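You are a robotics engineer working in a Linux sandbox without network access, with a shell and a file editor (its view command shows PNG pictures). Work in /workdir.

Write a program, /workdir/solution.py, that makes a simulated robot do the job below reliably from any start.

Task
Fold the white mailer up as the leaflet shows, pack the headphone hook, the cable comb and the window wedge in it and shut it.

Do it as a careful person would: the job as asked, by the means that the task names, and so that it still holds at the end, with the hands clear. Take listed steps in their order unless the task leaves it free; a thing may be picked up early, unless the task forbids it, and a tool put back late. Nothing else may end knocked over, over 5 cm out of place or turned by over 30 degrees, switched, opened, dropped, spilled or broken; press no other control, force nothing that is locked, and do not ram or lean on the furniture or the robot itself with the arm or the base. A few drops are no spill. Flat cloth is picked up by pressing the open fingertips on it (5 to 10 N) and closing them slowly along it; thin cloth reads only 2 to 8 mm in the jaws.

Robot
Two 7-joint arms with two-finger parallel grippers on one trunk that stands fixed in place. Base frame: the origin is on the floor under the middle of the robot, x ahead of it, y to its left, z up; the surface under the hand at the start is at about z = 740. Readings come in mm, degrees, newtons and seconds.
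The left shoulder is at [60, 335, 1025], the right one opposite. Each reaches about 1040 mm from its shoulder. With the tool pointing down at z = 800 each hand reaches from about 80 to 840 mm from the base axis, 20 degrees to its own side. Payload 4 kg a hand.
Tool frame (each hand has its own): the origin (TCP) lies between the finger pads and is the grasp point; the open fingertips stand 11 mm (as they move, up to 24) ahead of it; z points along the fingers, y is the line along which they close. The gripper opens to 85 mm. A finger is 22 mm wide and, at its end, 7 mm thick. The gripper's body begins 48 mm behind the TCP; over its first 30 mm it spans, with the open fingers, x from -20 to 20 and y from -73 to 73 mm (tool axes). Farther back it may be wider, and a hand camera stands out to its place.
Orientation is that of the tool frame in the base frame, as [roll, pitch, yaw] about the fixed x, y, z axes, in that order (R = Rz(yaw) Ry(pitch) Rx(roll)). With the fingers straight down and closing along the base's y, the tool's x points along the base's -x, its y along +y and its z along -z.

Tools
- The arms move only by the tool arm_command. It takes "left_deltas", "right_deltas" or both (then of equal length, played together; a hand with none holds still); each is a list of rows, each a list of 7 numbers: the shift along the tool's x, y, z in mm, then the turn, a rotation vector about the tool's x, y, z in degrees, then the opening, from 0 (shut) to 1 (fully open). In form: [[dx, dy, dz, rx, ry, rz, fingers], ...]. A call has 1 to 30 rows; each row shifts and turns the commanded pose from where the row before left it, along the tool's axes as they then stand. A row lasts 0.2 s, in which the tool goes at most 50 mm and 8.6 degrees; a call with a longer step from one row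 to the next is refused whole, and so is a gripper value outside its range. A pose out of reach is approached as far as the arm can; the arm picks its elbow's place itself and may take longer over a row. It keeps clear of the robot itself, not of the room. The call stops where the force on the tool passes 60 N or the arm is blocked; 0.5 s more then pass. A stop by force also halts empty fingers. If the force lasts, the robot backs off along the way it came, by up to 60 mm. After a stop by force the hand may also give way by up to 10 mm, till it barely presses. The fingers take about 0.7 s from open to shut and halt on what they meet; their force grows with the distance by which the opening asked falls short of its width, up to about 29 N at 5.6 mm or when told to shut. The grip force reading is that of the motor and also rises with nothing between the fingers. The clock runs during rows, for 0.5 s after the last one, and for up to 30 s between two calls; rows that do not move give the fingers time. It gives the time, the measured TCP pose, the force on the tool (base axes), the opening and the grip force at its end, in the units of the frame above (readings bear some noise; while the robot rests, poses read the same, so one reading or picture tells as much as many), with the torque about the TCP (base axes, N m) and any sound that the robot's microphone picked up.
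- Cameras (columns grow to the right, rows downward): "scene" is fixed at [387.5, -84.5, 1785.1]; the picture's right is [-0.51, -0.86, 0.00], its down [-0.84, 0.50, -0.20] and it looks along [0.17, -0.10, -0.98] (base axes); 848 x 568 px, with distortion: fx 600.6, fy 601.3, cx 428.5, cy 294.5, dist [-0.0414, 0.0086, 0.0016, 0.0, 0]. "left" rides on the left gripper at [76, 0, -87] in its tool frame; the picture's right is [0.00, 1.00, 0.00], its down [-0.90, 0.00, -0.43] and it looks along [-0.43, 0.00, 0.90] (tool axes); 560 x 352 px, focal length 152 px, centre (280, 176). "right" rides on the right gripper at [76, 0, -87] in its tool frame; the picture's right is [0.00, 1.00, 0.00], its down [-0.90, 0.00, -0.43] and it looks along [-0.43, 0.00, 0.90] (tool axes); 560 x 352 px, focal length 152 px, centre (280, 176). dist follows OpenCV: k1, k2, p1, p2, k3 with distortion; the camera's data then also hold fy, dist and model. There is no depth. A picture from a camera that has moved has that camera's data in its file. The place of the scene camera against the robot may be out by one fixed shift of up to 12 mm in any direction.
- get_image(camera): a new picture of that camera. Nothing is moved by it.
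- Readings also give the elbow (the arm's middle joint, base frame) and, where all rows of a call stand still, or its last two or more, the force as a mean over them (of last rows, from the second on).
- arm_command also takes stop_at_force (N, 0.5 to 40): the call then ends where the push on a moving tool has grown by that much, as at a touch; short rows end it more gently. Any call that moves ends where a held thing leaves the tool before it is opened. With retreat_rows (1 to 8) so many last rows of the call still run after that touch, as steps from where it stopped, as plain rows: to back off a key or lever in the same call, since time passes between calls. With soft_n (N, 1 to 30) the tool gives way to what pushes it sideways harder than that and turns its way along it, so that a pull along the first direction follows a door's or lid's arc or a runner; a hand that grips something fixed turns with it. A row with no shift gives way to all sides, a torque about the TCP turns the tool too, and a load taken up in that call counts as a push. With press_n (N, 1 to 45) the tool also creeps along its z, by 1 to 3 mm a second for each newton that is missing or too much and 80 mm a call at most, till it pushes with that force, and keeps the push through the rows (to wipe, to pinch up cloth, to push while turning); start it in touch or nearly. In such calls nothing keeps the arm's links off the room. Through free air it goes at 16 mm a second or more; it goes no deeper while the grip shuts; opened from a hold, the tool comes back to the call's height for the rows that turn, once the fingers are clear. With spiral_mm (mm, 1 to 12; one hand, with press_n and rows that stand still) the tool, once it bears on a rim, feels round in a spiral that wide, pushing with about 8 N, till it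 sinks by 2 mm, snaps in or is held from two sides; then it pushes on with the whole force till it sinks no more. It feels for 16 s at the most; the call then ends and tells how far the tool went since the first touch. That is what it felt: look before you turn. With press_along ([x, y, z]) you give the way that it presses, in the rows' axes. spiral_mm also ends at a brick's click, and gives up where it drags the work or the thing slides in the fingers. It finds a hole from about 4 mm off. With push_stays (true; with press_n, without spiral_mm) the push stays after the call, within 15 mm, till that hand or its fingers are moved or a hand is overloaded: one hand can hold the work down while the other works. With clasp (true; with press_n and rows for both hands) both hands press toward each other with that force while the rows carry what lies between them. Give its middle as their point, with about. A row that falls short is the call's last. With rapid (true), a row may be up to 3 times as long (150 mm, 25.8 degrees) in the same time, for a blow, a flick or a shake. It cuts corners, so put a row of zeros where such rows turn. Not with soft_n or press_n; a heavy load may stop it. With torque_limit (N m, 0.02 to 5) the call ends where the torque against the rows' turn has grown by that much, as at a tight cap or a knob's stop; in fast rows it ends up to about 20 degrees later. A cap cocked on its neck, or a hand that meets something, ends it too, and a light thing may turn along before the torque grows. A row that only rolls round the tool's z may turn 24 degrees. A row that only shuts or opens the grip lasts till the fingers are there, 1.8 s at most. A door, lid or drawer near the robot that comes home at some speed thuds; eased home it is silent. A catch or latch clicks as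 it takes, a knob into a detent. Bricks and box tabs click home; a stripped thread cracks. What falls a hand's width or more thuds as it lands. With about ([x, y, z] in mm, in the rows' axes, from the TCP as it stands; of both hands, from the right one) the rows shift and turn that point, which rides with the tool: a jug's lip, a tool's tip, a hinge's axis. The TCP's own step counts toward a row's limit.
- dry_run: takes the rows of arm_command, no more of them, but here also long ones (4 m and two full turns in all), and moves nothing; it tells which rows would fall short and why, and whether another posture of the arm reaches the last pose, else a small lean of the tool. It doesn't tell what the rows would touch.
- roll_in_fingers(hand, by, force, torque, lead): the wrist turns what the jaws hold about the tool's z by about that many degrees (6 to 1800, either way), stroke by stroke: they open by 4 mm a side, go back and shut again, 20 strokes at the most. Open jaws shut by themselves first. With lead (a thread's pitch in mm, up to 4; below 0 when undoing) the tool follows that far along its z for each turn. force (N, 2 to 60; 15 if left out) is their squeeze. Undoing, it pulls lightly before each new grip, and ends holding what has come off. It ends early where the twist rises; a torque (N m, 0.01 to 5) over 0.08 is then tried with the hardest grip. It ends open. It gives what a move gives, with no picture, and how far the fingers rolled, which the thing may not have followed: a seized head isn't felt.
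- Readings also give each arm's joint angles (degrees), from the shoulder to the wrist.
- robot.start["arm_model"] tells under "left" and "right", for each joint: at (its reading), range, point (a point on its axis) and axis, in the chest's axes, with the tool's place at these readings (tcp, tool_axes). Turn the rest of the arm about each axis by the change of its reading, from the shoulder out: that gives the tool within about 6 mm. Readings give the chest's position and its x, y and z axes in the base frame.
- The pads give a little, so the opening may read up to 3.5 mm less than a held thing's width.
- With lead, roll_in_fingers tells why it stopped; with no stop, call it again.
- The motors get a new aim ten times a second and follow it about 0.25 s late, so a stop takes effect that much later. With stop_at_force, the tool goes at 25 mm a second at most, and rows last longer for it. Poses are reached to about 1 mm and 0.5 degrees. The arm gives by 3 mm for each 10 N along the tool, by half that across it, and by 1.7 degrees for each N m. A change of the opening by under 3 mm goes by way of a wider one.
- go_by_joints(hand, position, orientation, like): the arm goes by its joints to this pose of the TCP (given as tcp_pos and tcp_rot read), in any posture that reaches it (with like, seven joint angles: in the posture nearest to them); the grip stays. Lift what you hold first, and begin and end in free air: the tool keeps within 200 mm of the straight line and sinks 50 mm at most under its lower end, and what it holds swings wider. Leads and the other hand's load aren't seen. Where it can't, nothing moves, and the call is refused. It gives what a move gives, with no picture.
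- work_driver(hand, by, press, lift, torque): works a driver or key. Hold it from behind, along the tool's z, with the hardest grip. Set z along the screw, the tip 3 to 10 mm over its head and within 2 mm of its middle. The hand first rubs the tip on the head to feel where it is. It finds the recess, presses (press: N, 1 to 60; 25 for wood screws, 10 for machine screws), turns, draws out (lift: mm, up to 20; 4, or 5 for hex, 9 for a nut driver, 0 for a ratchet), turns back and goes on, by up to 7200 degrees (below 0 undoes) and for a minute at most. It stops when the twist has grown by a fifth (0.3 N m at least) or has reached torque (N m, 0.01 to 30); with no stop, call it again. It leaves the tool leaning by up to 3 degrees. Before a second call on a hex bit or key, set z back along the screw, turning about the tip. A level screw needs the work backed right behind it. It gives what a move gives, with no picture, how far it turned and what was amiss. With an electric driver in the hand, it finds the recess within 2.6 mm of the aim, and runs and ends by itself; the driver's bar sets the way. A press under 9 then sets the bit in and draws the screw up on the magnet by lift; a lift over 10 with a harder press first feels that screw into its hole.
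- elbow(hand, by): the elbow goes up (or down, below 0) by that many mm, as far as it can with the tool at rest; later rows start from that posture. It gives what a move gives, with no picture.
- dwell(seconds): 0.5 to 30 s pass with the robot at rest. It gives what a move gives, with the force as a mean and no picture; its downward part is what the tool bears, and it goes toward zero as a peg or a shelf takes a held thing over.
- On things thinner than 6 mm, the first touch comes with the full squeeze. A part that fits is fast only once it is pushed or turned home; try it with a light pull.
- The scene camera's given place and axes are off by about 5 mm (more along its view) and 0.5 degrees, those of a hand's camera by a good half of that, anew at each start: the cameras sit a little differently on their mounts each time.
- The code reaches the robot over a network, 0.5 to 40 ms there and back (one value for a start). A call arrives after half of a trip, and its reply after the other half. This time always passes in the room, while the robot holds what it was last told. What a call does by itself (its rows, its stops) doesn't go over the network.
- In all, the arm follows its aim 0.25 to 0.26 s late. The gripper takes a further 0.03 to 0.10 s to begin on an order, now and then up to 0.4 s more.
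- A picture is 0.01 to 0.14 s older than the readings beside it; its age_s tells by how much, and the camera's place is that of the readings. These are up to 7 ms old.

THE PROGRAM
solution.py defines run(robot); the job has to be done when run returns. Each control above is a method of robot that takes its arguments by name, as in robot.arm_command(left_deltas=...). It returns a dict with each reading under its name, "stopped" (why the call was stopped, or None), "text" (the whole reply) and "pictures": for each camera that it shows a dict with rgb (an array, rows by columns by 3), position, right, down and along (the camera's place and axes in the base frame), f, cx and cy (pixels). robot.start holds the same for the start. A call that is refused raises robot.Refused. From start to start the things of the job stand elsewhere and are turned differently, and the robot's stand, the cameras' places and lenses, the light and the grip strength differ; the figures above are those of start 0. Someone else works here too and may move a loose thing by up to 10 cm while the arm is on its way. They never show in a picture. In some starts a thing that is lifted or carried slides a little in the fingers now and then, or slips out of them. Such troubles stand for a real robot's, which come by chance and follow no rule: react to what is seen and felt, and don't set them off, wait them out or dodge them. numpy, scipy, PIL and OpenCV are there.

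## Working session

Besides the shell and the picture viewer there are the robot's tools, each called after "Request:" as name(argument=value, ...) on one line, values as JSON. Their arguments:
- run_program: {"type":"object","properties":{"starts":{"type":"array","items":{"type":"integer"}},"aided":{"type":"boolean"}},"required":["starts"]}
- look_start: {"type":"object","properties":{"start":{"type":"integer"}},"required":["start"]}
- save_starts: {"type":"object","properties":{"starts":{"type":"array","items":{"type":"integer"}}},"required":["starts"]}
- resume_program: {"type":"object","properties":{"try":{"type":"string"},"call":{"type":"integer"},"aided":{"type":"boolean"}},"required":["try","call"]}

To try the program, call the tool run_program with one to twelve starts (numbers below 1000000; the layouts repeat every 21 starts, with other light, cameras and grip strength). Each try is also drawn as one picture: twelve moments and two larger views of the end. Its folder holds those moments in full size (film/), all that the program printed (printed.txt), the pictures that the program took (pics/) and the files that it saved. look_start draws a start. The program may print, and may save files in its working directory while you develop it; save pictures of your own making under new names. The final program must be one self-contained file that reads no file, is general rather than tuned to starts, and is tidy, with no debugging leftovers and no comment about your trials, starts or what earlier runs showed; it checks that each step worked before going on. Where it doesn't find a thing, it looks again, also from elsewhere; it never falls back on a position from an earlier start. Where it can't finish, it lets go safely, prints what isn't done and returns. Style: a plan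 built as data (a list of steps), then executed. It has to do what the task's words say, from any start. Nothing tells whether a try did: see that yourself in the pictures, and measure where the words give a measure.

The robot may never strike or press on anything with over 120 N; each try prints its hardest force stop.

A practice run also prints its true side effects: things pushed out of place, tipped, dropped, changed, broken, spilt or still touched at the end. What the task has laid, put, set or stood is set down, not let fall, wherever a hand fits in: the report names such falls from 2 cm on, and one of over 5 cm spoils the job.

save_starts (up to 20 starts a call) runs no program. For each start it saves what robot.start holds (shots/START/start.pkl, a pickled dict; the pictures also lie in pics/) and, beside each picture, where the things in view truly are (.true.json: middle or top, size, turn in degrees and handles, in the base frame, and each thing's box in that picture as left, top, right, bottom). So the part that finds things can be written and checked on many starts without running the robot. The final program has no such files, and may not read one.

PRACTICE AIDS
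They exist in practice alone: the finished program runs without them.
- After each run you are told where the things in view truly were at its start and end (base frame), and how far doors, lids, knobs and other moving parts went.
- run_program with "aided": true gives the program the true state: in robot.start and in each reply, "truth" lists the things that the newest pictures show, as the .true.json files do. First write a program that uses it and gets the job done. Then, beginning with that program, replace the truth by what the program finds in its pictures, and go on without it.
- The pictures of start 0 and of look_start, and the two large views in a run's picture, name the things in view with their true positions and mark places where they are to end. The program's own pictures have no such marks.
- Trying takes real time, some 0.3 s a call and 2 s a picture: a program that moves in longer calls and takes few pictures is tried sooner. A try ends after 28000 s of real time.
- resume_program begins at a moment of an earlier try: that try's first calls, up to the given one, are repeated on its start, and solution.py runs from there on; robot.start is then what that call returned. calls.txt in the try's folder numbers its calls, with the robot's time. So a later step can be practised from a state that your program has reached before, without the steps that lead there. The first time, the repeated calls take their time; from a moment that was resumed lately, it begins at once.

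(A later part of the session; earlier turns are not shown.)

```bash
cd /workdir && sed -n 1290,1620p solution.py
```

```text
        point, width = GRIPS[name][lengthwise]
        if abs(axes[2, 2]) < 0.5 and not lengthwise:
            width = THICK
        tip = vec(*(middle + axes @ vec(*point, 0))[:2], TABLE + 3.5 + 11 * sin(abs(lean)))
        line = np.cross(Z, axes @ U) if lengthwise else axes @ U
        for camera in sorted((line, -line), key=lambda way: way @ (tip - SHOULDERS[hand])):
            R = rot(np.cross(Z, camera), lean) @ down(camera)
            pose = tip - R @ Z * tip_ahead(width), R, width
            if near and (np.linalg.norm(pose[0] - near[0]) > 25 or np.linalg.norm(turn_between(R, near[1])) > 0.5):
                continue
            if comfortable(b, side, pose) and b.arms.reaches(hand, b.arms.swing(hand, backed_off(pose, 30 if near else 110)) + [pose]):
                return pose
    return None


def holding(b, side):
    return b.arms.gap(b.hands[side]) > 7


def carry(b, side, name, path, step):
    b.move({side: path}, step=step, laden=True)
    if not holding(b, side):
        raise Trouble(f'the {name} is not in the fingers')


def take(b, side, name, choices):
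    """Go to a thing, look at it again from close by, grip it and lift it a little. Returns the pose of the grip."""
    first = grasp_pose(b, side, name, choices)
    if first is None:
        raise Trouble(f'the {name} is out of reach')
    wide = min(WIDEST, first[2] + 34)
    b.travel({side: backed_off(first, 110, wide)})
    b.move({side: [backed_off(first, 45, wide)]}, step=25, free=True)
    find(b, name, [b.hands[side]])
    pose = grasp_pose(b, side, name, choices, near=first)
    if pose is None:
        raise Trouble(f'the {name} is not where it was seen')
    p, R, width = pose
    b.move({side: [backed_off(pose, 30, wide)]}, free=True)
    b.approach(side, [(p, R, wide)])
    b.move({side: [(p, R, width + 4), (p, R, 0.0), (p, R, 0.0)]})
    b.carrier = side
    carry(b, side, name, [(p + Z * 22, R, 0.0)], 12)
    return pose


def set_down(b, side, pose):
    """Lower the held thing till it stands, open the fingers a little and draw them out."""
    p, R, _ = pose
    b.move({side: [(p - Z * 4, R, 0.0)]}, step=4, stop_at_force=3)
    b.move({side: [b.shifted(side, Z * 1, min(WIDEST, b.arms.gap(b.hands[side]) + 11))] * 2})
    b.carrier = None
    b.move({side: [backed_off(b.shifted(side), by) for by in (20, 110)]}, free=True)


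def set_aside(b, side, name):
    """Lay a thing out of the way of the folding, where a plain grip reaches it."""
    hand = b.hands[side]
    p, R, width = take(b, side, name, ALL_GRIPS)
    others = [middle for other, (middle, _) in b.things.items() if other != name]

    def room(place):
        return min(120, np.linalg.norm(place - b.origin) - 210, *(np.linalg.norm(place - middle) for middle in others))

    places = [vec(x, -side * y, p[2]) for x in (560, 620, 680) for y in (390, 430, 470, 510)]
    square = np.degrees(np.arctan2(R[1, 0], -R[0, 0]))
    for place in sorted(places, key=lambda place: np.linalg.norm(place - p) / 10 - room(place)):
        for turn in (square, square + 180, 0):
            goal = place, rot(Z, turn) @ R, 0.0
            path = b.arms.swing(hand, (place + Z * 22, *goal[1:]))
            if comfortable(b, side, goal) and b.arms.reaches(hand, path + [goal, backed_off(goal, 110)]):
                carry(b, side, name, path, 30)
                return set_down(b, side, goal)
    raise Trouble(f'there is no place for the {name}')


def clear_away(b, name):
    """A thing that lies where the blank or the hands will pass is laid aside."""
    side = find(b, name)
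    if abs(b.things[name][0][1]) < 345 or grasp_pose(b, side, name, PLAIN_GRIPS) is None:
        b.travel({-side: parked(b, -side)})
        set_aside(b, side, name)
        find(b, name)
        if abs(b.things[name][0][1]) < 330:
            raise Trouble(f'the {name} is still in the way')


def draw_along(b, side, name, shift):
    """Press on the middle of a thing that lies too near a wall and draw it away from that, by this shift."""
    (u, v, _), way = place_of(b, name), unit(shift)
    u, v = u - 4 * way[0], max(v, -32) if in_mailer(b, name) else v - 10 * way[1]
    leaning = down(-V, 26 * way[0], min(26 * way[1], -v / 3, 0))
    b.travel({side: b.pose((side * 165, -25, 115), leaning)})
    b.move({side: [b.pose((u, v, 115), leaning), b.pose((u, v, 75), leaning)]}, free=True)
    b.touch_down(side, 76)
    b.hold_down(side, 9)
    b.push(side, [b.shifted(side, shift)], 9, -Z, step=5)
    b.move({side: [b.shifted(side, Z * 6 - 2 * way), backed_off(b.shifted(side), 30), b.shifted(side, Z * 100 + 12 * way)]}, free=True)


def keep_off_walls(b, name):
    """Inside the mailer a thing must leave room for the wings and the tuck flap."""
    for _ in range(3):
        points = (corners(name, *b.things[name]).reshape(-1, 3) - b.origin) @ b.axes
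        beyond = (points - np.clip(points, (-70, -47, -99), (70, 99, 99))) * vec(1, 1, 0)
        beyond = beyond.max(0) + beyond.min(0)
        if not beyond.any():
            return
        side = 1 if points[:, 0].mean() > 0 else -1
        press_wall(b, -side)
        draw_along(b, side, name, -beyond - 9 * np.sign(beyond))
        leave_wall(b, -side)
        stand_back(b)
        b.look()
        find(b, name)


def put_in(b, side, name):
    """Set a thing in a free berth of the mailer. Near a side wall the hand leans away from that."""
    p, R, width = take(b, side, name, PLAIN_GRIPS)
    taken = [place_of(b, other)[0] for other in b.things if in_mailer(b, other)]
    u = max(BERTHS, key=lambda berth: min([34, *(abs(berth - other) for other in taken)]))
    lean, tilt = np.degrees(np.arccos(-R[2, 2])), -22 * np.sign(u) * (abs(u) > 20)
    along = (p + R @ Z * tip_ahead(width) - b.things[name][0]) @ unit(R[:, 0] * vec(1, 1, 0))
    goal = b.pose((u, lean / 3 - 4 - along, CARD + 3.5 + 11 * sin(lean) + (width / 2 + 2) * sin(abs(tilt))),
                  rot(V, tilt) @ down(-V, 0, -lean), width)

    def over(*shift):
        return goal[0] + b.axes @ vec(*shift), goal[1], 0.0

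    carry(b, side, name, b.arms.swing(b.hands[side], (over(side * 230 - u, -25, 24)[0], b.axes @ down(-V, 0, -lean), 0.0)), 40)
    carry(b, side, name, [over(side * 165 - u, -25, 85), over(0, -25, 85), over(0, -4, 55), over(0, 0, 22)], 30)
    set_down(b, side, goal)


def pack(b, name):
    """Put a thing in the mailer. If no plain grip reaches it, it is first drawn clear of the mailer or laid elsewhere."""
    make_room(b)
    side = find(b, name)
    if not in_mailer(b, name):
        away = place_of(b, name) - np.clip(place_of(b, name), (-79, -49, -99), (79, 49, 99))
        if np.linalg.norm(away) < 115 and grasp_pose(b, side, name, ALL_GRIPS) is None:
            draw_along(b, side, name, unit(away) * 150 - away)
            stand_back(b)
            find(b, name)
        if grasp_pose(b, side, name, PLAIN_GRIPS) is None:
            set_aside(b, side, name)
            find(b, name)
        put_in(b, side, name)
        stand_back(b)
        b.look()
        find(b, name)
    if not in_mailer(b, name):
        raise Trouble(f'the {name} is not in the mailer')
    keep_off_walls(b, name)


# ---------------------------------------------------------------- shutting
def press_wall(b, s):
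    """The shut fingers, leaning clear of the lid's way, press on a side wall's top."""
    axes = down(-V, s * 39, -8)
    b.travel({s: b.pose((s * 135, -15, 110), axes), -s: ready(b, -s)})
    b.move({s: [b.pose((s * 94, -5, 80), axes), b.pose((s * 87, -5, 72), axes)]}, step=20, free=True)
    b.move({s: [b.shifted(s, U * (s * 86.3 - b.tip(s)[0]))]})
    b.hold_down(s, 22, 0)
    if b.tip(s)[2] < 56:
        raise Trouble('the fingers have slid off the side wall')
    b.look()


def leave_wall(b, s):
    b.move({s: [b.shifted(s, (s * 5, 0, 14)), b.shifted(s, (s * 60, -15, 40)), ready(b, s)]}, free=True)


def on_tuck(b, s, lid, tuck, gap=0.0, off=0.0):
    """The fingers round the tuck flap's corner, from the side."""
    angles = {**b.angles, 'lid': lid, 'tuck': tuck}
    x, z = vec(s * sin(25), -cos(25), 0), vec(-s * cos(25), -sin(25), 0)
    axes = placements(angles)['tuck'][0] @ np.stack([x, np.cross(z, x), z], 1)
    return b.pose(spot(angles, 'tuck', s * 54, 257, CARD / 2) - axes @ Z * off, axes, gap)


def fold_tuck(b, s, over=114):
    """Grip the tuck flap and roll it forward about its crease."""
    make_room(b)
    press_wall(b, -s)
    lid, first = b.angles['lid'], max(0, b.angles['tuck'])
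    b.travel({s: on_tuck(b, s, lid, first, 56, 110)})
    b.arms.lift_elbow(b.hands[s], 1280)
    b.move({s: [on_tuck(b, s, lid, first, 56)]}, step=25, free=True)
    b.move({s: [on_tuck(b, s, lid, first, gap) for gap in (25, 0, 0)]})
    b.move({s: [on_tuck(b, s, lid - np.interp(a, [50, over], [0, 11]), a) for a in span(first, over, 8)]})
    b.robot.dwell(seconds=2)
    b.move({s: [on_tuck(b, s, lid - np.interp(a, [62, over], [0, 11]), a) for a in span(over, 62, 8)]})
    b.move({s: [on_tuck(b, s, lid, 62, 30), on_tuck(b, s, lid, 62, 30), on_tuck(b, s, lid, 62, 30, 110)]}, free=True)
    leave_wall(b, -s)
    stand_back(b)
    b.look({'tuck': 60})


def wing_pose(b, s, angle, giving, shift=(0, 0, 0)):
    """The shut fingers on the wing's outer face. The lid gives way: forward at first, backward at last."""
    axes, angles = down(-V, s * 50, np.interp(angle, [0, 90, 170], [12, -12, -42])), {**b.angles, named('wing', s): angle}
    if giving:
        angles.update(back=np.interp(angle, [70, 150], [91, 87]), lid=np.interp(angle, [50, 160], [17, 0]))
    return b.pose(against(angles, named('wing', s), s * 123, 178, axes) + vec(*shift), axes)


def fold_wing(b, s, over=170):
    """Sweep a wing of the lid far in, so that it springs back to a little more than square."""
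    make_room(b)
    press_wall(b, -s)
    first = min(0, b.angles[named('wing', s)])
    b.travel({s: wing_pose(b, s, first, False, (s * 75, 22, 20))})
    b.move({s: [wing_pose(b, s, first, False, (0, 22, 0))]}, free=True)
    b.move({s: [wing_pose(b, s, a, a > 0) for a in span(first + 12, over, 12)]})
    b.robot.dwell(seconds=3)
    b.move({s: [wing_pose(b, s, a, True) for a in span(over, 85, 20)] + [wing_pose(b, s, 85, True, (s * 50, -10, 10)), ready(b, s)]},
           free=True)
    leave_wall(b, -s)
    b.look({named('wing', s): 99})


def on_lid(b, s, lid, back, gap=80, lean=0, tuck=None, shift=(0, 0, 0)):
    """The open hand over the lid's edge: its far fingertip bears on the lid, so far `back` from the tuck flap.
    With an angle for that flap, the near fingertip bears on it."""
    angles = {'back': 91, 'lid': lid, 'tuck': tuck or 0}
    far = spot(angles, 'lid', s * 28, 228.7 - back)
    if tuck:
        across = far - spot(angles, 'tuck', s * 28, 268)
        gap, lean = np.linalg.norm(across), np.degrees(np.arctan2(across[2], across[1]))
    return b.pose(far - gap / 2 * vec(0, cos(lean), sin(lean)) + vec(*shift), down(-s * U, 0, -lean), gap)


def shut_lid(b, s):
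    """One finger brings the lid down while the other bends the tuck flap in behind the front wall."""
    press_wall(b, -s)
    lid = min(45, b.angles['lid'] + b.angles['back'] - 91)
    b.travel({s: on_lid(b, s, lid, 22, 84, 8, shift=(s * 60, 8, 80))})
    b.move({s: [on_lid(b, s, lid, 22, 84, 8, shift=shift) for shift in ((0, 8, 70), (0, 10, 0))]}, step=25, free=True)
    b.move({s: [on_lid(b, s, a, np.interp(a, [20, 51], [22, 15]), 84, np.interp(a, [20, 51], [8, -3])) for a in span(lid, 51, 5)]})
    b.move({s: [on_lid(b, s, 51, 15, gap, -3) for gap in (70, 54)]})
    b.move({s: [on_lid(b, s, 51, np.interp(a, [55, 118], [15, 36]), tuck=a) for a in span(55, 118, 5)]})
    b.move({s: [on_lid(b, s, a, 36, tuck=118) for a in span(51, 66, 3)]})
    leave_wall(b, -s)
    b.move({s: [on_lid(b, s, a, 36, gap, lean) for a, gap, lean in ((66, 46, 28), (67, 54, 18), (68, 62, 10))]})
    b.move({s: [on_lid(b, s, a, 36, 62, np.interp(a, [68, 80], [10, 3])) for a in span(70, 90.5, 3)]})
    b.robot.dwell(seconds=5)
    b.move({s: [b.shifted(s, shift) for shift in (Z * 4, Z * 10, Z * 20, (s * 30, -10, 90))] + [ready(b, s)]}, free=True)
    b.travel({side: b.pose((side * 175, 50, 35), down(-V, side * 50)) for side in b.hands})
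    b.angles.update(back=90, tuck=90)
    b.look({'lid': 90})
    stand_back(b)


# ---------------------------------------------------------------- the plan
TRIES, TRIES_WITH_THINGS = 4, 10
# What is to be done, the function that does it with its arguments, and the least angles that it must leave the creases at.
PLAN = [
    ('find the mailer', find_mailer, (), {}),
    *((f'find the {name}', find, (name,), {}) for name in GRIPS),
    *((f'get the {name} out of the way', clear_away, (name,), {}) for name in GRIPS),
    ('turn the blank to face the robot', turn_blank, (), {}),
    ('fold the front wall up', fold_front, (), {'front': 60}),
    ('fold the back wall up', fold_back, (), {'back': 66}),
    ('fold the right ears in', fold_ears, (1,), {'front ear R': 72, 'back ear R': 72}),
    ('fold the left ears in', fold_ears, (-1,), {'front ear L': 72, 'back ear L': 72}),
    ('raise the left wall', lean_side, (-1,), {'outer L': 32}),
    ('raise the right wall and roll it in', close_side, (1,), {'outer R': 80, 'inner R': 60}),
    ('roll the left wall in', close_side, (-1,), {'outer L': 80, 'inner L': 60}),
    *((f'pack the {name}', pack, (name,), {}) for name in GRIPS),
    ('fold the tuck flap', fold_tuck, (1,), {'tuck': 40}),
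    ('fold the right wing', fold_wing, (1,), {'wing R': 80}),
    ('fold the left wing', fold_wing, (-1,), {'wing L': 80}),
    ('shut the lid', shut_lid, (-1,), {'lid': 82}),
]


def clear_hands(b):
    """Set down and let go of whatever is held, draw both hands out and stand back."""
    def lower():
        if b.carrier and holding(b, b.carrier):
            b.move({b.carrier: [b.shifted(b.carrier, -Z * max(1, b.tip(b.carrier)[2] - 3))]}, step=5, stop_at_force=3)

    def draw_out():
        b.move({side: [backed_off(b.shifted(side), 3, min(WIDEST, b.arms.gap(hand) + 30))] * 4 for side, hand in b.hands.items()})
        b.move({side: [backed_off(b.shifted(side), 90 * (b.tip(side)[2] < 250))] for side in b.hands}, step=20, free=True)

    def rise():
        b.move({side: [b.shifted(side, Z * max(1, 130 - b.tip(side)[2]))] for side in b.hands}, free=True)

    for hand in HANDS:
        b.arms.take_over(hand, pressing=False)
    for action in (lower, draw_out, rise, lambda: stand_back(b)):
        try:
            action()
        except (Trouble, b.robot.Refused) as trouble:
            print('clearing the hands:', trouble)
    b.carrier = None


def carry_out(b, title, action, arguments, least):
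    """Try a step till it is seen to have worked. Returns whether it has."""
    for b.attempt in range(TRIES_WITH_THINGS if action in (clear_away, pack) else TRIES):
        try:
            if b.attempt and action is not find_mailer:
                b.look({name: (-60 if 'wing' in name else -10, 104) for name in least})
            action(b, *arguments)
            b.check(least)
            return True
        except (Trouble, b.robot.Refused) as trouble:
            print(f'{title}: {trouble}')
            clear_hands(b)
    return False


def run(robot):
    bench = Bench(robot)
    for done, step in enumerate(PLAN):
        if not carry_out(bench, *step):
            print('Not done:', '; '.join(title for title, *_ in PLAN[done:]))
            return
    print('The mailer is folded, packed and shut.')
```

```bash
cd /workdir && cp solution.py tmp/solution_063.py && grep -n -i -E "open\(|pickle|truth|peek|imwrite|\.save|import os|time\.sleep" solution.py
```

```text
(no output)
```

Request:
run_program(starts=[420,421,422,426,427,428,431,432,434,435,436,439], aided=false)

```text
start 420: the program ran to its end; ended at 665 s after 482 calls; force stops 0; side effects: none; picture: runs/063_start420/film.png
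truly, at the start (base frame, mm): white mailer middle [510.0, -74.0, 741.0], turned -65.0 degrees; headphone hook middle [498.0, -472.0, 748.0], turned -146.0 degrees; white mailer inside top [514.0, -73.0, 743.0], turned -65.0 degrees; cable comb middle [618.0, 187.0, 748.0], turned 54.0 degrees; window wedge middle [799.0, -292.0, 748.0], turned -115.0 degrees; white mailer left back ear middle [540.0, 66.0, 741.0], turned to 0.0 degrees (shut 90.0, open 0.0); white mailer right front ear middle [480.0, -215.0, 741.0], turned to -0.0 degrees (shut 90.0, open 0.0); white mailer right inner wall middle [592.0, -250.0, 741.0], turned to 0.0 degrees (shut 90.0, open 0.0); white mailer left lid wing middle [624.0, 95.0, 741.0], turned to 0.0 degrees (shut 90.0, open 0.0); white mailer left outer wall middle [457.0, 39.0, 741.0], turned to -0.0 degrees (shut 90.0, open 0.0); white mailer left wall top middle [443.0, 71.0, 741.0], turned to 0.0 degrees (shut 90.0, open 0.0); white mailer right wall top middle [578.0, -219.0, 741.0], turned to 0.0 degrees (shut 90.0, open 0.0); white mailer left inner wall middle [428.0, 102.0, 741.0], turned to 0.0 degrees (shut 90.0, open 0.0); white mailer right outer wall middle [563.0, -188.0, 741.0], turned to -0.0 degrees (shut 90.0, open 0.0); white mailer back wall middle [590.0, -37.0, 741.0], turned to -0.0 degrees (shut 90.0, open 0.0); white mailer lid middle [668.0, -1.0, 741.0], turned to -0.0 degrees (shut 90.0, open 0.0)
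truly, at the end (base frame, mm): white mailer middle [570.0, -8.0, 741.0], turned -88.0 degrees; white mailer left wall top middle [567.0, 82.0, 804.0], turned to 92.7 degrees (shut 90.0, open 0.0); white mailer right wall top middle [574.0, -98.0, 804.0], turned to 91.5 degrees (shut 90.0, open 0.0); white mailer left outer wall middle [567.0, 86.0, 773.0], turned to 89.6 degrees (shut 90.0, open 0.0); white mailer right outer wall middle [574.0, -101.0, 773.0], turned to 89.6 degrees (shut 90.0, open 0.0); white mailer left inner wall middle [567.0, 79.0, 773.0], turned to 86.7 degrees (shut 90.0, open 0.0); white mailer right inner wall middle [573.0, -94.0, 773.0], turned to 87.8 degrees (shut 90.0, open 0.0); white mailer right lid wing middle [575.0, -86.0, 780.0], turned to 97.8 degrees (shut 90.0, open 0.0); white mailer lid middle [572.0, -8.0, 803.0], turned to 91.6 degrees (shut 90.0, open 0.0); white mailer front wall middle [513.0, -10.0, 773.0], turned to 88.4 degrees (shut 90.0, open 0.0); white mailer tuck flap middle [517.0, -10.0, 773.0], turned to 87.9 degrees (shut 90.0, open 0.0); white mailer back wall middle [627.0, -6.0, 773.0], turned to 90.2 degrees (shut 90.0, open 0.0)
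truly, parts that move: white mailer left back ear turns from 90 (shut) to 0 (open) degrees: 0 at the start, -35.8 to 157.2 on the way, 89.5 at the end; white mailer right front ear turns from 90 (shut) to 0 (open) degrees: -0 at the start, -3.4 to 160.6 on the way, 89.5 at the end; white mailer right inner wall turns from 90 (shut) to 0 (open) degrees: 0 at the start, 0 to 121.4 on the way, 87.8 at the end; white mailer left lid wing turns from 90 (shut) to 0 (open) degrees: 0 at the start, 0 to 165.6 on the way, 95.1 at the end; white mailer left outer wall turns from 90 (shut) to 0 (open) degrees: -0 at the start, -0 to 90.4 on the way, 89.6 at the end; white mailer left wall top turns from 90 (shut) to 0 (open) degrees: 0 at the start, -1.2 to 98.8 on the way, 92.7 at the end; white mailer right wall top turns from 90 (shut) to 0 (open) degrees: 0 at the start, 0 to 93.5 on the way, 91.5 at the end; white mailer left inner wall turns from 90 (shut) to 0 (open) degrees: 0 at the start, 0 to 108.6 on the way, 86.7 at the end
get the cable comb out of the way: the cable comb is not in the fingers
The mailer is folded, packed and shut.

start 421: the program ran to its end; ended at 655 s after 479 calls; force stops 0; side effects: none; picture: runs/063_start421/film.png
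truly, at the start (base frame, mm): white mailer middle [551.0, 77.0, 741.0], turned -78.0 degrees; headphone hook middle [447.0, -199.0, 748.0], turned 17.0 degrees; white mailer inside top [555.0, 78.0, 743.0], turned -78.0 degrees; cable comb middle [655.0, 297.0, 748.0], turned -34.0 degrees; window wedge middle [651.0, -187.0, 748.0], turned 119.0 degrees; white mailer left outer wall middle [525.0, 200.0, 741.0], turned to -0.0 degrees (shut 90.0, open 0.0); white mailer left wall top middle [518.0, 234.0, 741.0], turned to 0.0 degrees (shut 90.0, open 0.0); white mailer left front ear middle [443.0, 172.0, 741.0], turned to -0.0 degrees (shut 90.0, open 0.0); white mailer left inner wall middle [511.0, 267.0, 741.0], turned to 0.0 degrees (shut 90.0, open 0.0); white mailer left back ear middle [612.0, 208.0, 741.0], turned to 0.0 degrees (shut 90.0, open 0.0); white mailer right inner wall middle [592.0, -113.0, 741.0], turned to 0.0 degrees (shut 90.0, open 0.0); white mailer front wall middle [466.0, 59.0, 741.0], turned to 0.0 degrees (shut 90.0, open 0.0); white mailer right wall top middle [585.0, -79.0, 741.0], turned to 0.0 degrees (shut 90.0, open 0.0); white mailer right front ear middle [491.0, -53.0, 741.0], turned to -0.0 degrees (shut 90.0, open 0.0); white mailer back wall middle [638.0, 96.0, 741.0], turned to -0.0 degrees (shut 90.0, open 0.0); white mailer right outer wall middle [578.0, -45.0, 741.0], turned to -0.0 degrees (shut 90.0, open 0.0)
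truly, at the end (base frame, mm): white mailer middle [578.0, 20.0, 741.0], turned -89.0 degrees; white mailer right wall top middle [579.0, -71.0, 804.0], turned to 90.6 degrees (shut 90.0, open 0.0); white mailer left wall top middle [576.0, 110.0, 804.0], turned to 92.9 degrees (shut 90.0, open 0.0); white mailer right outer wall middle [579.0, -74.0, 773.0], turned to 89.6 degrees (shut 90.0, open 0.0); white mailer left outer wall middle [576.0, 113.0, 773.0], turned to 89.6 degrees (shut 90.0, open 0.0); white mailer right inner wall middle [579.0, -67.0, 773.0], turned to 88.7 degrees (shut 90.0, open 0.0); white mailer right lid wing middle [581.0, -60.0, 780.0], turned to 96.4 degrees (shut 90.0, open 0.0); white mailer left inner wall middle [576.0, 106.0, 773.0], turned to 86.5 degrees (shut 90.0, open 0.0); white mailer lid middle [579.0, 20.0, 803.0], turned to 91.7 degrees (shut 90.0, open 0.0); white mailer front wall middle [520.0, 19.0, 773.0], turned to 88.6 degrees (shut 90.0, open 0.0); white mailer tuck flap middle [524.0, 19.0, 773.0], turned to 87.8 degrees (shut 90.0, open 0.0); white mailer back wall middle [634.0, 21.0, 773.0], turned to 90.2 degrees (shut 90.0, open 0.0)
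truly, parts that move: white mailer left outer wall turns from 90 (shut) to 0 (open) degrees: -0 at the start, -0 to 90.4 on the way, 89.6 at the end; white mailer left wall top turns from 90 (shut) to 0 (open) degrees: 0 at the start, -1.2 to 99 on the way, 92.9 at the end; white mailer left front ear turns from 90 (shut) to 0 (open) degrees: -0 at the start, -2.8 to 162.6 on the way, 89.5 at the end; white mailer left inner wall turns from 90 (shut) to 0 (open) degrees: 0 at the start, 0 to 109.7 on the way, 86.5 at the end; white mailer left back ear turns from 90 (shut) to 0 (open) degrees: 0 at the start, -36.2 to 157.3 on the way, 89.5 at the end; white mailer right inner wall turns from 90 (shut) to 0 (open) degrees: 0 at the start, 0 to 121.8 on the way, 88.7 at the end; white mailer front wall turns from 90 (shut) to 0 (open) degrees: 0 at the start, 0 to 136 on the way, 88.6 at the end; white mailer right wall top turns from 90 (shut) to 0 (open) degrees: 0 at the start, 0 to 94 on the way, 90.6 at the end
The mailer is folded, packed and shut.

start 422: the program ran to its end; ended at 675 s after 498 calls; force stops 0; side effects: none; picture: runs/063_start422/film.png
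truly, at the start (base frame, mm): white mailer middle [507.0, -36.0, 741.0], turned -88.0 degrees; headphone hook middle [770.0, -282.0, 748.0], turned 11.0 degrees; white mailer inside top [511.0, -36.0, 743.0], turned -88.0 degrees; cable comb middle [653.0, 182.0, 748.0], turned 59.0 degrees; window wedge middle [686.0, -258.0, 748.0], turned -109.0 degrees; white mailer left inner wall middle [500.0, 158.0, 741.0], turned to 0.0 degrees (shut 90.0, open 0.0); white mailer left wall top middle [501.0, 124.0, 741.0], turned to 0.0 degrees (shut 90.0, open 0.0); white mailer right inner wall middle [513.0, -230.0, 741.0], turned to 0.0 degrees (shut 90.0, open 0.0); white mailer right wall top middle [512.0, -196.0, 741.0], turned to 0.0 degrees (shut 90.0, open 0.0); white mailer left outer wall middle [502.0, 89.0, 741.0], turned to -0.0 degrees (shut 90.0, open 0.0); white mailer right outer wall middle [511.0, -161.0, 741.0], turned to -0.0 degrees (shut 90.0, open 0.0); white mailer left back ear middle [589.0, 82.0, 741.0], turned to 0.0 degrees (shut 90.0, open 0.0); white mailer right front ear middle [424.0, -154.0, 741.0], turned to -0.0 degrees (shut 90.0, open 0.0); white mailer left front ear middle [416.0, 76.0, 741.0], turned to -0.0 degrees (shut 90.0, open 0.0); white mailer right back ear middle [597.0, -148.0, 741.0], turned to 0.0 degrees (shut 90.0, open 0.0); white mailer left lid wing middle [678.0, 75.0, 741.0], turned to 0.0 degrees (shut 90.0, open 0.0)
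truly, at the end (base frame, mm): white mailer middle [574.0, -1.0, 741.0], turned -89.0 degrees; white mailer right wall top middle [576.0, -91.0, 805.0], turned to 89.7 degrees (shut 90.0, open 0.0); white mailer left wall top middle [572.0, 89.0, 804.0], turned to 92.3 degrees (shut 90.0, open 0.0); white mailer left front ear middle [540.0, 88.0, 772.0], turned to 89.5 degrees (shut 90.0, open 0.0); white mailer right outer wall middle [576.0, -95.0, 773.0], turned to 89.5 degrees (shut 90.0, open 0.0); white mailer right lid wing middle [579.0, -80.0, 781.0], turned to 96.9 degrees (shut 90.0, open 0.0); white mailer left outer wall middle [572.0, 92.0, 773.0], turned to 89.6 degrees (shut 90.0, open 0.0); white mailer left inner wall middle [572.0, 85.0, 773.0], turned to 87.0 degrees (shut 90.0, open 0.0); white mailer left lid wing middle [575.0, 77.0, 781.0], turned to 99.3 degrees (shut 90.0, open 0.0); white mailer lid middle [577.0, -1.0, 804.0], turned to 91.8 degrees (shut 90.0, open 0.0); white mailer tuck flap middle [521.0, -2.0, 775.0], turned to 87.5 degrees (shut 90.0, open 0.0); white mailer front wall middle [517.0, -2.0, 773.0], turned to 89.0 degrees (shut 90.0, open 0.0); white mailer back wall middle [631.0, 0.0, 773.0], turned to 88.8 degrees (shut 90.0, open 0.0)
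truly, parts that move: white mailer left inner wall turns from 90 (shut) to 0 (open) degrees: 0 at the start, 0 to 109.4 on the way, 87 at the end; white mailer left wall top turns from 90 (shut) to 0 (open) degrees: 0 at the start, -1.2 to 98.3 on the way, 92.3 at the end; white mailer right inner wall turns from 90 (shut) to 0 (open) degrees: 0 at the start, 0 to 121.5 on the way, 89.6 at the end; white mailer right wall top turns from 90 (shut) to 0 (open) degrees: 0 at the start, 0 to 92.5 on the way, 89.7 at the end; white mailer left outer wall turns from 90 (shut) to 0 (open) degrees: -0 at the start, -0 to 90.4 on the way, 89.6 at the end; white mailer right outer wall turns from 90 (shut) to 0 (open) degrees: -0 at the start, -0 to 90.4 on the way, 89.5 at the end; white mailer left back ear turns from 90 (shut) to 0 (open) degrees: 0 at the start, -36.9 to 154.2 on the way, 89.5 at the end; white mailer right front ear turns from 90 (shut) to 0 (open) degrees: -0 at the start, -4.5 to 160.9 on the way, 89.6 at the end
get the cable comb out of the way: the move has stopped: stopped in row 8 (left hand): the held thing left the tool; the commanded pose is now the measured one
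The mailer is folded, packed and shut.

start 426: the program ran to its end; ended at 631 s after 521 calls; force stops 0; side effects: none; picture: runs/063_start426/film.png
truly, at the start (base frame, mm): white mailer middle [472.0, -72.0, 741.0], turned -72.0 degrees; headphone hook middle [585.0, -369.0, 748.0], turned -111.0 degrees; white mailer inside top [475.0, -71.0, 743.0], turned -72.0 degrees; cable comb middle [480.0, 174.0, 748.0], turned 112.0 degrees; window wedge middle [696.0, -216.0, 748.0], turned 77.0 degrees; white mailer left wall top middle [422.0, 80.0, 741.0], turned to 0.0 degrees (shut 90.0, open 0.0); white mailer left outer wall middle [432.0, 47.0, 741.0], turned to -0.0 degrees (shut 90.0, open 0.0); white mailer left inner wall middle [411.0, 113.0, 741.0], turned to 0.0 degrees (shut 90.0, open 0.0); white mailer left back ear middle [518.0, 64.0, 741.0], turned to 0.0 degrees (shut 90.0, open 0.0); white mailer right inner wall middle [533.0, -256.0, 741.0], turned to 0.0 degrees (shut 90.0, open 0.0); white mailer left front ear middle [353.0, 10.0, 741.0], turned to -0.0 degrees (shut 90.0, open 0.0); white mailer right wall top middle [522.0, -224.0, 741.0], turned to 0.0 degrees (shut 90.0, open 0.0); white mailer left lid wing middle [605.0, 83.0, 741.0], turned to 0.0 degrees (shut 90.0, open 0.0); white mailer back wall middle [555.0, -44.0, 741.0], turned to -0.0 degrees (shut 90.0, open 0.0); white mailer right front ear middle [425.0, -208.0, 741.0], turned to -0.0 degrees (shut 90.0, open 0.0); white mailer right outer wall middle [511.0, -191.0, 741.0], turned to -0.0 degrees (shut 90.0, open 0.0)
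truly, at the end (base frame, mm): white mailer middle [589.0, -6.0, 741.0], turned -90.0 degrees; headphone hook middle [588.0, -49.0, 751.0], turned 0.0 degrees; white mailer inside top [593.0, -6.0, 743.0], turned -90.0 degrees; cable comb middle [589.0, 47.0, 751.0], turned 0.0 degrees; window wedge middle [669.0, -477.0, 748.0], turned -170.0 degrees; white mailer right lid wing middle [649.0, -111.0, 860.0], turned to 10.5 degrees (shut 90.0, open 0.0); white mailer left lid wing middle [655.0, 99.0, 859.0], turned to -0.0 degrees (shut 90.0, open 0.0); white mailer right wall top middle [588.0, -96.0, 805.0], turned to 90.4 degrees (shut 90.0, open 0.0); white mailer left wall top middle [590.0, 85.0, 804.0], turned to 93.8 degrees (shut 90.0, open 0.0); white mailer right outer wall middle [588.0, -99.0, 773.0], turned to 89.5 degrees (shut 90.0, open 0.0); white mailer left outer wall middle [590.0, 88.0, 773.0], turned to 89.6 degrees (shut 90.0, open 0.0); white mailer right inner wall middle [588.0, -92.0, 773.0], turned to 89.0 degrees (shut 90.0, open 0.0); white mailer left inner wall middle [590.0, 81.0, 773.0], turned to 85.5 degrees (shut 90.0, open 0.0); white mailer right back ear middle [622.0, -96.0, 773.0], turned to 89.5 degrees (shut 90.0, open 0.0); white mailer left back ear middle [623.0, 84.0, 773.0], turned to 89.5 degrees (shut 90.0, open 0.0); white mailer tuck flap middle [660.0, -6.0, 942.0], turned to 0.1 degrees (shut 90.0, open 0.0)
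truly, parts that move: white mailer left wall top turns from 90 (shut) to 0 (open) degrees: 0 at the start, -1.3 to 98 on the way, 93.8 at the end; white mailer left outer wall turns from 90 (shut) to 0 (open) degrees: -0 at the start, -0.1 to 90.4 on the way, 89.6 at the end; white mailer left inner wall turns from 90 (shut) to 0 (open) degrees: 0 at the start, 0 to 108.9 on the way, 85.5 at the end; white mailer left back ear turns from 90 (shut) to 0 (open) degrees: 0 at the start, -35.4 to 155 on the way, 89.5 at the end; white mailer right inner wall turns from 90 (shut) to 0 (open) degrees: 0 at the start, 0 to 120.5 on the way, 89 at the end; white mailer left front ear turns from 90 (shut) to 0 (open) degrees: -0 at the start, -1.8 to 163.5 on the way, 89.5 at the end; white mailer right wall top turns from 90 (shut) to 0 (open) degrees: 0 at the start, 0 to 92.1 on the way, 90.4 at the end; white mailer left lid wing turns from 90 (shut) to 0 (open) degrees: 0 at the start, 0 to 0 on the way, -0 at the end
pack the headphone hook: the headphone hook is not where it was seen
pack the window wedge: the window wedge is not where it was seen
pack the window wedge: the window wedge is not where it was seen
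pack the window wedge: the window wedge is not where it was seen
pack the window wedge: the window wedge is not where it was seen
pack the window wedge: the window wedge is not where it was seen
pack the window wedge: the window wedge is not where it was seen
pack the window wedge: the window wedge is not where it was seen
pack the window wedge: the window wedge is not where it was seen
pack the window wedge: the window wedge is not where it was seen
pack the window wedge: the window wedge is not where it was seen
Not done: pack the window wedge; fold the tuck flap; fold the right wing; fold the left wing; shut the lid

start 427: the program ran to its end; ended at 670 s after 493 calls; force stops 0; side effects: none; picture: runs/063_start427/film.png
truly, at the start (base frame, mm): white mailer middle [556.0, -2.0, 741.0], turned -102.0 degrees; headphone hook middle [588.0, -302.0, 748.0], turned 16.0 degrees; white mailer inside top [560.0, -3.0, 743.0], turned -102.0 degrees; cable comb middle [584.0, 280.0, 748.0], turned -111.0 degrees; window wedge middle [688.0, -238.0, 748.0], turned -16.0 degrees; white mailer right inner wall middle [516.0, -192.0, 741.0], turned to 0.0 degrees (shut 90.0, open 0.0); white mailer left front ear middle [495.0, 128.0, 741.0], turned to -0.0 degrees (shut 90.0, open 0.0); white mailer right wall top middle [523.0, -158.0, 741.0], turned to 0.0 degrees (shut 90.0, open 0.0); white mailer left inner wall middle [596.0, 188.0, 741.0], turned to 0.0 degrees (shut 90.0, open 0.0); white mailer left wall top middle [589.0, 154.0, 741.0], turned to 0.0 degrees (shut 90.0, open 0.0); white mailer left outer wall middle [582.0, 120.0, 741.0], turned to -0.0 degrees (shut 90.0, open 0.0); white mailer right outer wall middle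 [530.0, -124.0, 741.0], turned to -0.0 degrees (shut 90.0, open 0.0); white mailer right back ear middle [617.0, -132.0, 741.0], turned to 0.0 degrees (shut 90.0, open 0.0); white mailer right lid wing middle [705.0, -141.0, 741.0], turned to 0.0 degrees (shut 90.0, open 0.0); white mailer front wall middle [470.0, 16.0, 741.0], turned to 0.0 degrees (shut 90.0, open 0.0); white mailer left back ear middle [664.0, 93.0, 741.0], turned to 0.0 degrees (shut 90.0, open 0.0)
truly, at the end (base frame, mm): white mailer middle [563.0, 6.0, 741.0], turned -88.0 degrees; white mailer right wall top middle [566.0, -85.0, 805.0], turned to 90.3 degrees (shut 90.0, open 0.0); white mailer left wall top middle [559.0, 96.0, 804.0], turned to 91.6 degrees (shut 90.0, open 0.0); white mailer right outer wall middle [566.0, -88.0, 773.0], turned to 89.6 degrees (shut 90.0, open 0.0); white mailer left outer wall middle [559.0, 99.0, 773.0], turned to 89.6 degrees (shut 90.0, open 0.0); white mailer right inner wall middle [566.0, -81.0, 773.0], turned to 89.1 degrees (shut 90.0, open 0.0); white mailer right lid wing middle [567.0, -74.0, 779.0], turned to 95.3 degrees (shut 90.0, open 0.0); white mailer left inner wall middle [559.0, 92.0, 773.0], turned to 87.8 degrees (shut 90.0, open 0.0); white mailer lid middle [563.0, 6.0, 802.0], turned to 91.0 degrees (shut 90.0, open 0.0); white mailer front wall middle [505.0, 3.0, 773.0], turned to 88.4 degrees (shut 90.0, open 0.0); white mailer tuck flap middle [509.0, 3.0, 772.0], turned to 88.5 degrees (shut 90.0, open 0.0); white mailer back wall middle [618.0, 8.0, 773.0], turned to 91.2 degrees (shut 90.0, open 0.0)
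truly, parts that move: white mailer right inner wall turns from 90 (shut) to 0 (open) degrees: 0 at the start, 0 to 122.2 on the way, 89.1 at the end; white mailer left front ear turns from 90 (shut) to 0 (open) degrees: -0 at the start, -1.4 to 162 on the way, 89.5 at the end; white mailer right wall top turns from 90 (shut) to 0 (open) degrees: 0 at the start, 0 to 93.1 on the way, 90.3 at the end; white mailer left inner wall turns from 90 (shut) to 0 (open) degrees: 0 at the start, 0 to 109.4 on the way, 87.8 at the end; white mailer left wall top turns from 90 (shut) to 0 (open) degrees: 0 at the start, -1.3 to 97.3 on the way, 91.6 at the end; white mailer left outer wall turns from 90 (shut) to 0 (open) degrees: -0 at the start, -0.1 to 90.4 on the way, 89.6 at the end; white mailer right outer wall turns from 90 (shut) to 0 (open) degrees: -0 at the start, -0 to 90.5 on the way, 89.6 at the end; white mailer right back ear turns from 90 (shut) to 0 (open) degrees: 0 at the start, -28.7 to 158 on the way, 89.5 at the end
get the window wedge out of the way: the window wedge is not where it was seen
The mailer is folded, packed and shut.

start 428: the program ran to its end; ended at 807 s after 627 calls; force stops 0; side effects: none; picture: runs/063_start428/film.png
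truly, at the start (base frame, mm): white mailer middle [634.0, 8.0, 741.0], turned 74.0 degrees; headphone hook middle [572.0, -291.0, 748.0], turned -46.0 degrees; white mailer inside top [631.0, 9.0, 743.0], turned 74.0 degrees; cable comb middle [572.0, 311.0, 748.0], turned 18.0 degrees; window wedge middle [713.0, -199.0, 748.0], turned 47.0 degrees; white mailer right lid wing middle [496.0, 158.0, 741.0], turned to 0.0 degrees (shut 90.0, open 0.0); white mailer right back ear middle [583.0, 143.0, 741.0], turned to 0.0 degrees (shut 90.0, open 0.0); white mailer lid middle [467.0, 57.0, 741.0], turned to -0.0 degrees (shut 90.0, open 0.0); white mailer back wall middle [550.0, 33.0, 741.0], turned to -0.0 degrees (shut 90.0, open 0.0); white mailer tuck flap middle [388.0, 80.0, 741.0], turned to -0.0 degrees (shut 90.0, open 0.0); white mailer right outer wall middle [669.0, 128.0, 741.0], turned to -0.0 degrees (shut 90.0, open 0.0); white mailer right wall top middle [679.0, 162.0, 741.0], turned to 0.0 degrees (shut 90.0, open 0.0); white mailer right inner wall middle [689.0, 194.0, 741.0], turned to 0.0 degrees (shut 90.0, open 0.0); white mailer left inner wall middle [580.0, -178.0, 741.0], turned to 0.0 degrees (shut 90.0, open 0.0); white mailer left wall top middle [590.0, -145.0, 741.0], turned to 0.0 degrees (shut 90.0, open 0.0); white mailer left back ear middle [519.0, -78.0, 741.0], turned to 0.0 degrees (shut 90.0, open 0.0)
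truly, at the end (base frame, mm): white mailer middle [578.0, 9.0, 741.0], turned -90.0 degrees; white mailer right wall top middle [578.0, -81.0, 805.0], turned to 89.1 degrees (shut 90.0, open 0.0); white mailer left wall top middle [577.0, 100.0, 804.0], turned to 92.9 degrees (shut 90.0, open 0.0); white mailer right outer wall middle [578.0, -84.0, 773.0], turned to 89.6 degrees (shut 90.0, open 0.0); white mailer left outer wall middle [577.0, 103.0, 773.0], turned to 89.6 degrees (shut 90.0, open 0.0); white mailer right lid wing middle [578.0, -70.0, 781.0], turned to 95.8 degrees (shut 90.0, open 0.0); white mailer left lid wing middle [577.0, 89.0, 781.0], turned to 95.7 degrees (shut 90.0, open 0.0); white mailer right inner wall middle [578.0, -77.0, 774.0], turned to 90.3 degrees (shut 90.0, open 0.0); white mailer left inner wall middle [577.0, 96.0, 773.0], turned to 86.5 degrees (shut 90.0, open 0.0); white mailer lid middle [578.0, 9.0, 804.0], turned to 89.1 degrees (shut 90.0, open 0.0); white mailer tuck flap middle [524.0, 9.0, 776.0], turned to 90.5 degrees (shut 90.0, open 0.0); white mailer front wall middle [521.0, 9.0, 773.0], turned to 89.1 degrees (shut 90.0, open 0.0); white mailer back wall middle [633.0, 10.0, 773.0], turned to 91.2 degrees (shut 90.0, open 0.0); leaflet middle [899.0, 162.0, 873.0], turned -73.0 degrees
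truly, parts that move: white mailer right lid wing turns from 90 (shut) to 0 (open) degrees: 0 at the start, -1.5 to 169.6 on the way, 95.8 at the end; white mailer right back ear turns from 90 (shut) to 0 (open) degrees: 0 at the start, -34.3 to 157.6 on the way, 89.5 at the end; white mailer lid turns from 90 (shut) to 0 (open) degrees: -0 at the start, -7.4 to 89.1 on the way, 89.1 at the end; white mailer back wall turns from 90 (shut) to 0 (open) degrees: -0 at the start, -0.3 to 149.8 on the way, 91.2 at the end; white mailer tuck flap turns from 90 (shut) to 0 (open) degrees: -0 at the start, -0 to 122.4 on the way, 90.5 at the end; white mailer right outer wall turns from 90 (shut) to 0 (open) degrees: -0 at the start, -0.4 to 90.4 on the way, 89.6 at the end; white mailer right wall top turns from 90 (shut) to 0 (open) degrees: 0 at the start, 0 to 91.6 on the way, 89.1 at the end; white mailer right inner wall turns from 90 (shut) to 0 (open) degrees: 0 at the start, 0 to 121.5 on the way, 90.3 at the end
fold the back wall up: the back panel stands at only -1 degrees
pack the headphone hook: the headphone hook is not in the fingers
The mailer is folded, packed and shut.

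start 431: the program ran to its end; ended at 659 s after 482 calls; force stops 0; side effects: none; picture: runs/063_start431/film.png
truly, at the start (base frame, mm): white mailer middle [584.0, -64.0, 741.0], turned -64.0 degrees; headphone hook middle [798.0, -350.0, 748.0], turned 21.0 degrees; white mailer inside top [587.0, -62.0, 743.0], turned -64.0 degrees; cable comb middle [782.0, 189.0, 748.0], turned -16.0 degrees; window wedge middle [802.0, -248.0, 748.0], turned 69.0 degrees; white mailer left inner wall middle [497.0, 110.0, 741.0], turned to 0.0 degrees (shut 90.0, open 0.0); white mailer left wall top middle [513.0, 79.0, 741.0], turned to 0.0 degrees (shut 90.0, open 0.0); white mailer left outer wall middle [528.0, 48.0, 741.0], turned to -0.0 degrees (shut 90.0, open 0.0); white mailer left front ear middle [455.0, 1.0, 741.0], turned to -0.0 degrees (shut 90.0, open 0.0); white mailer right front ear middle [557.0, -205.0, 741.0], turned to -0.0 degrees (shut 90.0, open 0.0); white mailer front wall middle [505.0, -103.0, 741.0], turned to 0.0 degrees (shut 90.0, open 0.0); white mailer left back ear middle [610.0, 78.0, 741.0], turned to 0.0 degrees (shut 90.0, open 0.0); white mailer right outer wall middle [640.0, -176.0, 741.0], turned to -0.0 degrees (shut 90.0, open 0.0); white mailer right wall top middle [655.0, -207.0, 741.0], turned to 0.0 degrees (shut 90.0, open 0.0); white mailer right inner wall middle [670.0, -238.0, 741.0], turned to 0.0 degrees (shut 90.0, open 0.0); white mailer left lid wing middle [693.0, 108.0, 741.0], turned to 0.0 degrees (shut 90.0, open 0.0)
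truly, at the end (base frame, mm): white mailer middle [567.0, 5.0, 741.0], turned -89.0 degrees; white mailer left wall top middle [566.0, 96.0, 804.0], turned to 93.2 degrees (shut 90.0, open 0.0); white mailer right wall top middle [568.0, -85.0, 805.0], turned to 88.8 degrees (shut 90.0, open 0.0); white mailer left outer wall middle [566.0, 99.0, 773.0], turned to 89.6 degrees (shut 90.0, open 0.0); white mailer right outer wall middle [568.0, -88.0, 773.0], turned to 89.6 degrees (shut 90.0, open 0.0); white mailer left inner wall middle [566.0, 92.0, 773.0], turned to 86.1 degrees (shut 90.0, open 0.0); white mailer right inner wall middle [568.0, -81.0, 774.0], turned to 90.5 degrees (shut 90.0, open 0.0); white mailer right lid wing middle [569.0, -74.0, 779.0], turned to 95.0 degrees (shut 90.0, open 0.0); white mailer lid middle [567.0, 5.0, 802.0], turned to 91.2 degrees (shut 90.0, open 0.0); white mailer front wall middle [509.0, 5.0, 773.0], turned to 87.5 degrees (shut 90.0, open 0.0); white mailer tuck flap middle [513.0, 5.0, 772.0], turned to 88.4 degrees (shut 90.0, open 0.0); white mailer back wall middle [623.0, 6.0, 773.0], turned to 91.2 degrees (shut 90.0, open 0.0)
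truly, parts that move: white mailer left inner wall turns from 90 (shut) to 0 (open) degrees: 0 at the start, 0 to 109.2 on the way, 86.1 at the end; white mailer left wall top turns from 90 (shut) to 0 (open) degrees: 0 at the start, -1.2 to 98.2 on the way, 93.2 at the end; white mailer left outer wall turns from 90 (shut) to 0 (open) degrees: -0 at the start, -0 to 90.5 on the way, 89.6 at the end; white mailer left front ear turns from 90 (shut) to 0 (open) degrees: -0 at the start, -1.2 to 163.6 on the way, 89.5 at the end; white mailer right front ear turns from 90 (shut) to 0 (open) degrees: -0 at the start, -1.2 to 157.4 on the way, 89.5 at the end; white mailer front wall turns from 90 (shut) to 0 (open) degrees: 0 at the start, 0 to 134.9 on the way, 87.5 at the end; white mailer left back ear turns from 90 (shut) to 0 (open) degrees: 0 at the start, -33.4 to 156 on the way, 89.5 at the end; white mailer right outer wall turns from 90 (shut) to 0 (open) degrees: -0 at the start, -0 to 90.4 on the way, 89.6 at the end
pack the headphone hook: the headphone hook is not where it was seen
The mailer is folded, packed and shut.

start 432: the program ran to its end; ended at 672 s after 502 calls; force stops 0; side effects: none; picture: runs/063_start432/film.png
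truly, at the start (base frame, mm): white mailer middle [428.0, -5.0, 741.0], turned -81.0 degrees; headphone hook middle [621.0, -182.0, 748.0], turned 178.0 degrees; white mailer inside top [432.0, -4.0, 743.0], turned -81.0 degrees; cable comb middle [664.0, 193.0, 748.0], turned -92.0 degrees; window wedge middle [427.0, -323.0, 748.0], turned 177.0 degrees; white mailer right inner wall middle [457.0, -197.0, 741.0], turned to 0.0 degrees (shut 90.0, open 0.0); white mailer right wall top middle [452.0, -163.0, 741.0], turned to 0.0 degrees (shut 90.0, open 0.0); white mailer right outer wall middle [447.0, -129.0, 741.0], turned to -0.0 degrees (shut 90.0, open 0.0); white mailer right back ear middle [531.0, -106.0, 741.0], turned to 0.0 degrees (shut 90.0, open 0.0); white mailer left outer wall middle [409.0, 118.0, 741.0], turned to -0.0 degrees (shut 90.0, open 0.0); white mailer left back ear middle [496.0, 122.0, 741.0], turned to 0.0 degrees (shut 90.0, open 0.0); white mailer right front ear middle [360.0, -132.0, 741.0], turned to -0.0 degrees (shut 90.0, open 0.0); white mailer left wall top middle [404.0, 153.0, 741.0], turned to 0.0 degrees (shut 90.0, open 0.0); white mailer right lid wing middle [617.0, -83.0, 741.0], turned to 0.0 degrees (shut 90.0, open 0.0); white mailer left inner wall middle [399.0, 187.0, 741.0], turned to 0.0 degrees (shut 90.0, open 0.0); white mailer back wall middle [515.0, 8.0, 741.0], turned to -0.0 degrees (shut 90.0, open 0.0)
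truly, at the end (base frame, mm): white mailer middle [578.0, 2.0, 741.0], turned -88.0 degrees; white mailer right wall top middle [581.0, -88.0, 804.0], turned to 93.0 degrees (shut 90.0, open 0.0); white mailer left wall top middle [575.0, 92.0, 804.0], turned to 93.4 degrees (shut 90.0, open 0.0); white mailer right outer wall middle [581.0, -92.0, 773.0], turned to 89.6 degrees (shut 90.0, open 0.0); white mailer right inner wall middle [580.0, -85.0, 773.0], turned to 86.4 degrees (shut 90.0, open 0.0); white mailer right lid wing middle [583.0, -79.0, 779.0], turned to 93.0 degrees (shut 90.0, open 0.0); white mailer left outer wall middle [574.0, 95.0, 773.0], turned to 89.6 degrees (shut 90.0, open 0.0); white mailer left inner wall middle [575.0, 88.0, 773.0], turned to 85.9 degrees (shut 90.0, open 0.0); white mailer lid middle [579.0, 2.0, 802.0], turned to 92.5 degrees (shut 90.0, open 0.0); white mailer front wall middle [520.0, 0.0, 773.0], turned to 88.9 degrees (shut 90.0, open 0.0); white mailer tuck flap middle [524.0, 0.0, 772.0], turned to 87.0 degrees (shut 90.0, open 0.0); white mailer back wall middle [634.0, 4.0, 773.0], turned to 89.9 degrees (shut 90.0, open 0.0); leaflet middle [865.0, -2.0, 873.0], turned -88.0 degrees
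truly, parts that move: white mailer right inner wall turns from 90 (shut) to 0 (open) degrees: 0 at the start, 0 to 119.8 on the way, 86.4 at the end; white mailer right wall top turns from 90 (shut) to 0 (open) degrees: 0 at the start, 0 to 94.1 on the way, 93 at the end; white mailer right outer wall turns from 90 (shut) to 0 (open) degrees: -0 at the start, -0.1 to 90.4 on the way, 89.6 at the end; white mailer right back ear turns from 90 (shut) to 0 (open) degrees: 0 at the start, -39 to 157.2 on the way, 90 at the end; white mailer left outer wall turns from 90 (shut) to 0 (open) degrees: -0 at the start, -0 to 90.4 on the way, 89.6 at the end; white mailer left back ear turns from 90 (shut) to 0 (open) degrees: 0 at the start, -39 to 154 on the way, 89.5 at the end; white mailer right front ear turns from 90 (shut) to 0 (open) degrees: -0 at the start, -3.6 to 160.3 on the way, 89.5 at the end; white mailer left wall top turns from 90 (shut) to 0 (open) degrees: 0 at the start, -1.2 to 98.2 on the way, 93.4 at the end
pack the window wedge: the move has stopped: stopped in row 7 (right hand): the held thing left the tool; the commanded pose is now the measured one
The mailer is folded, packed and shut.

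start 434: the program ran to its end; ended at 657 s after 480 calls; force stops 0; side effects: none; picture: runs/063_start434/film.png
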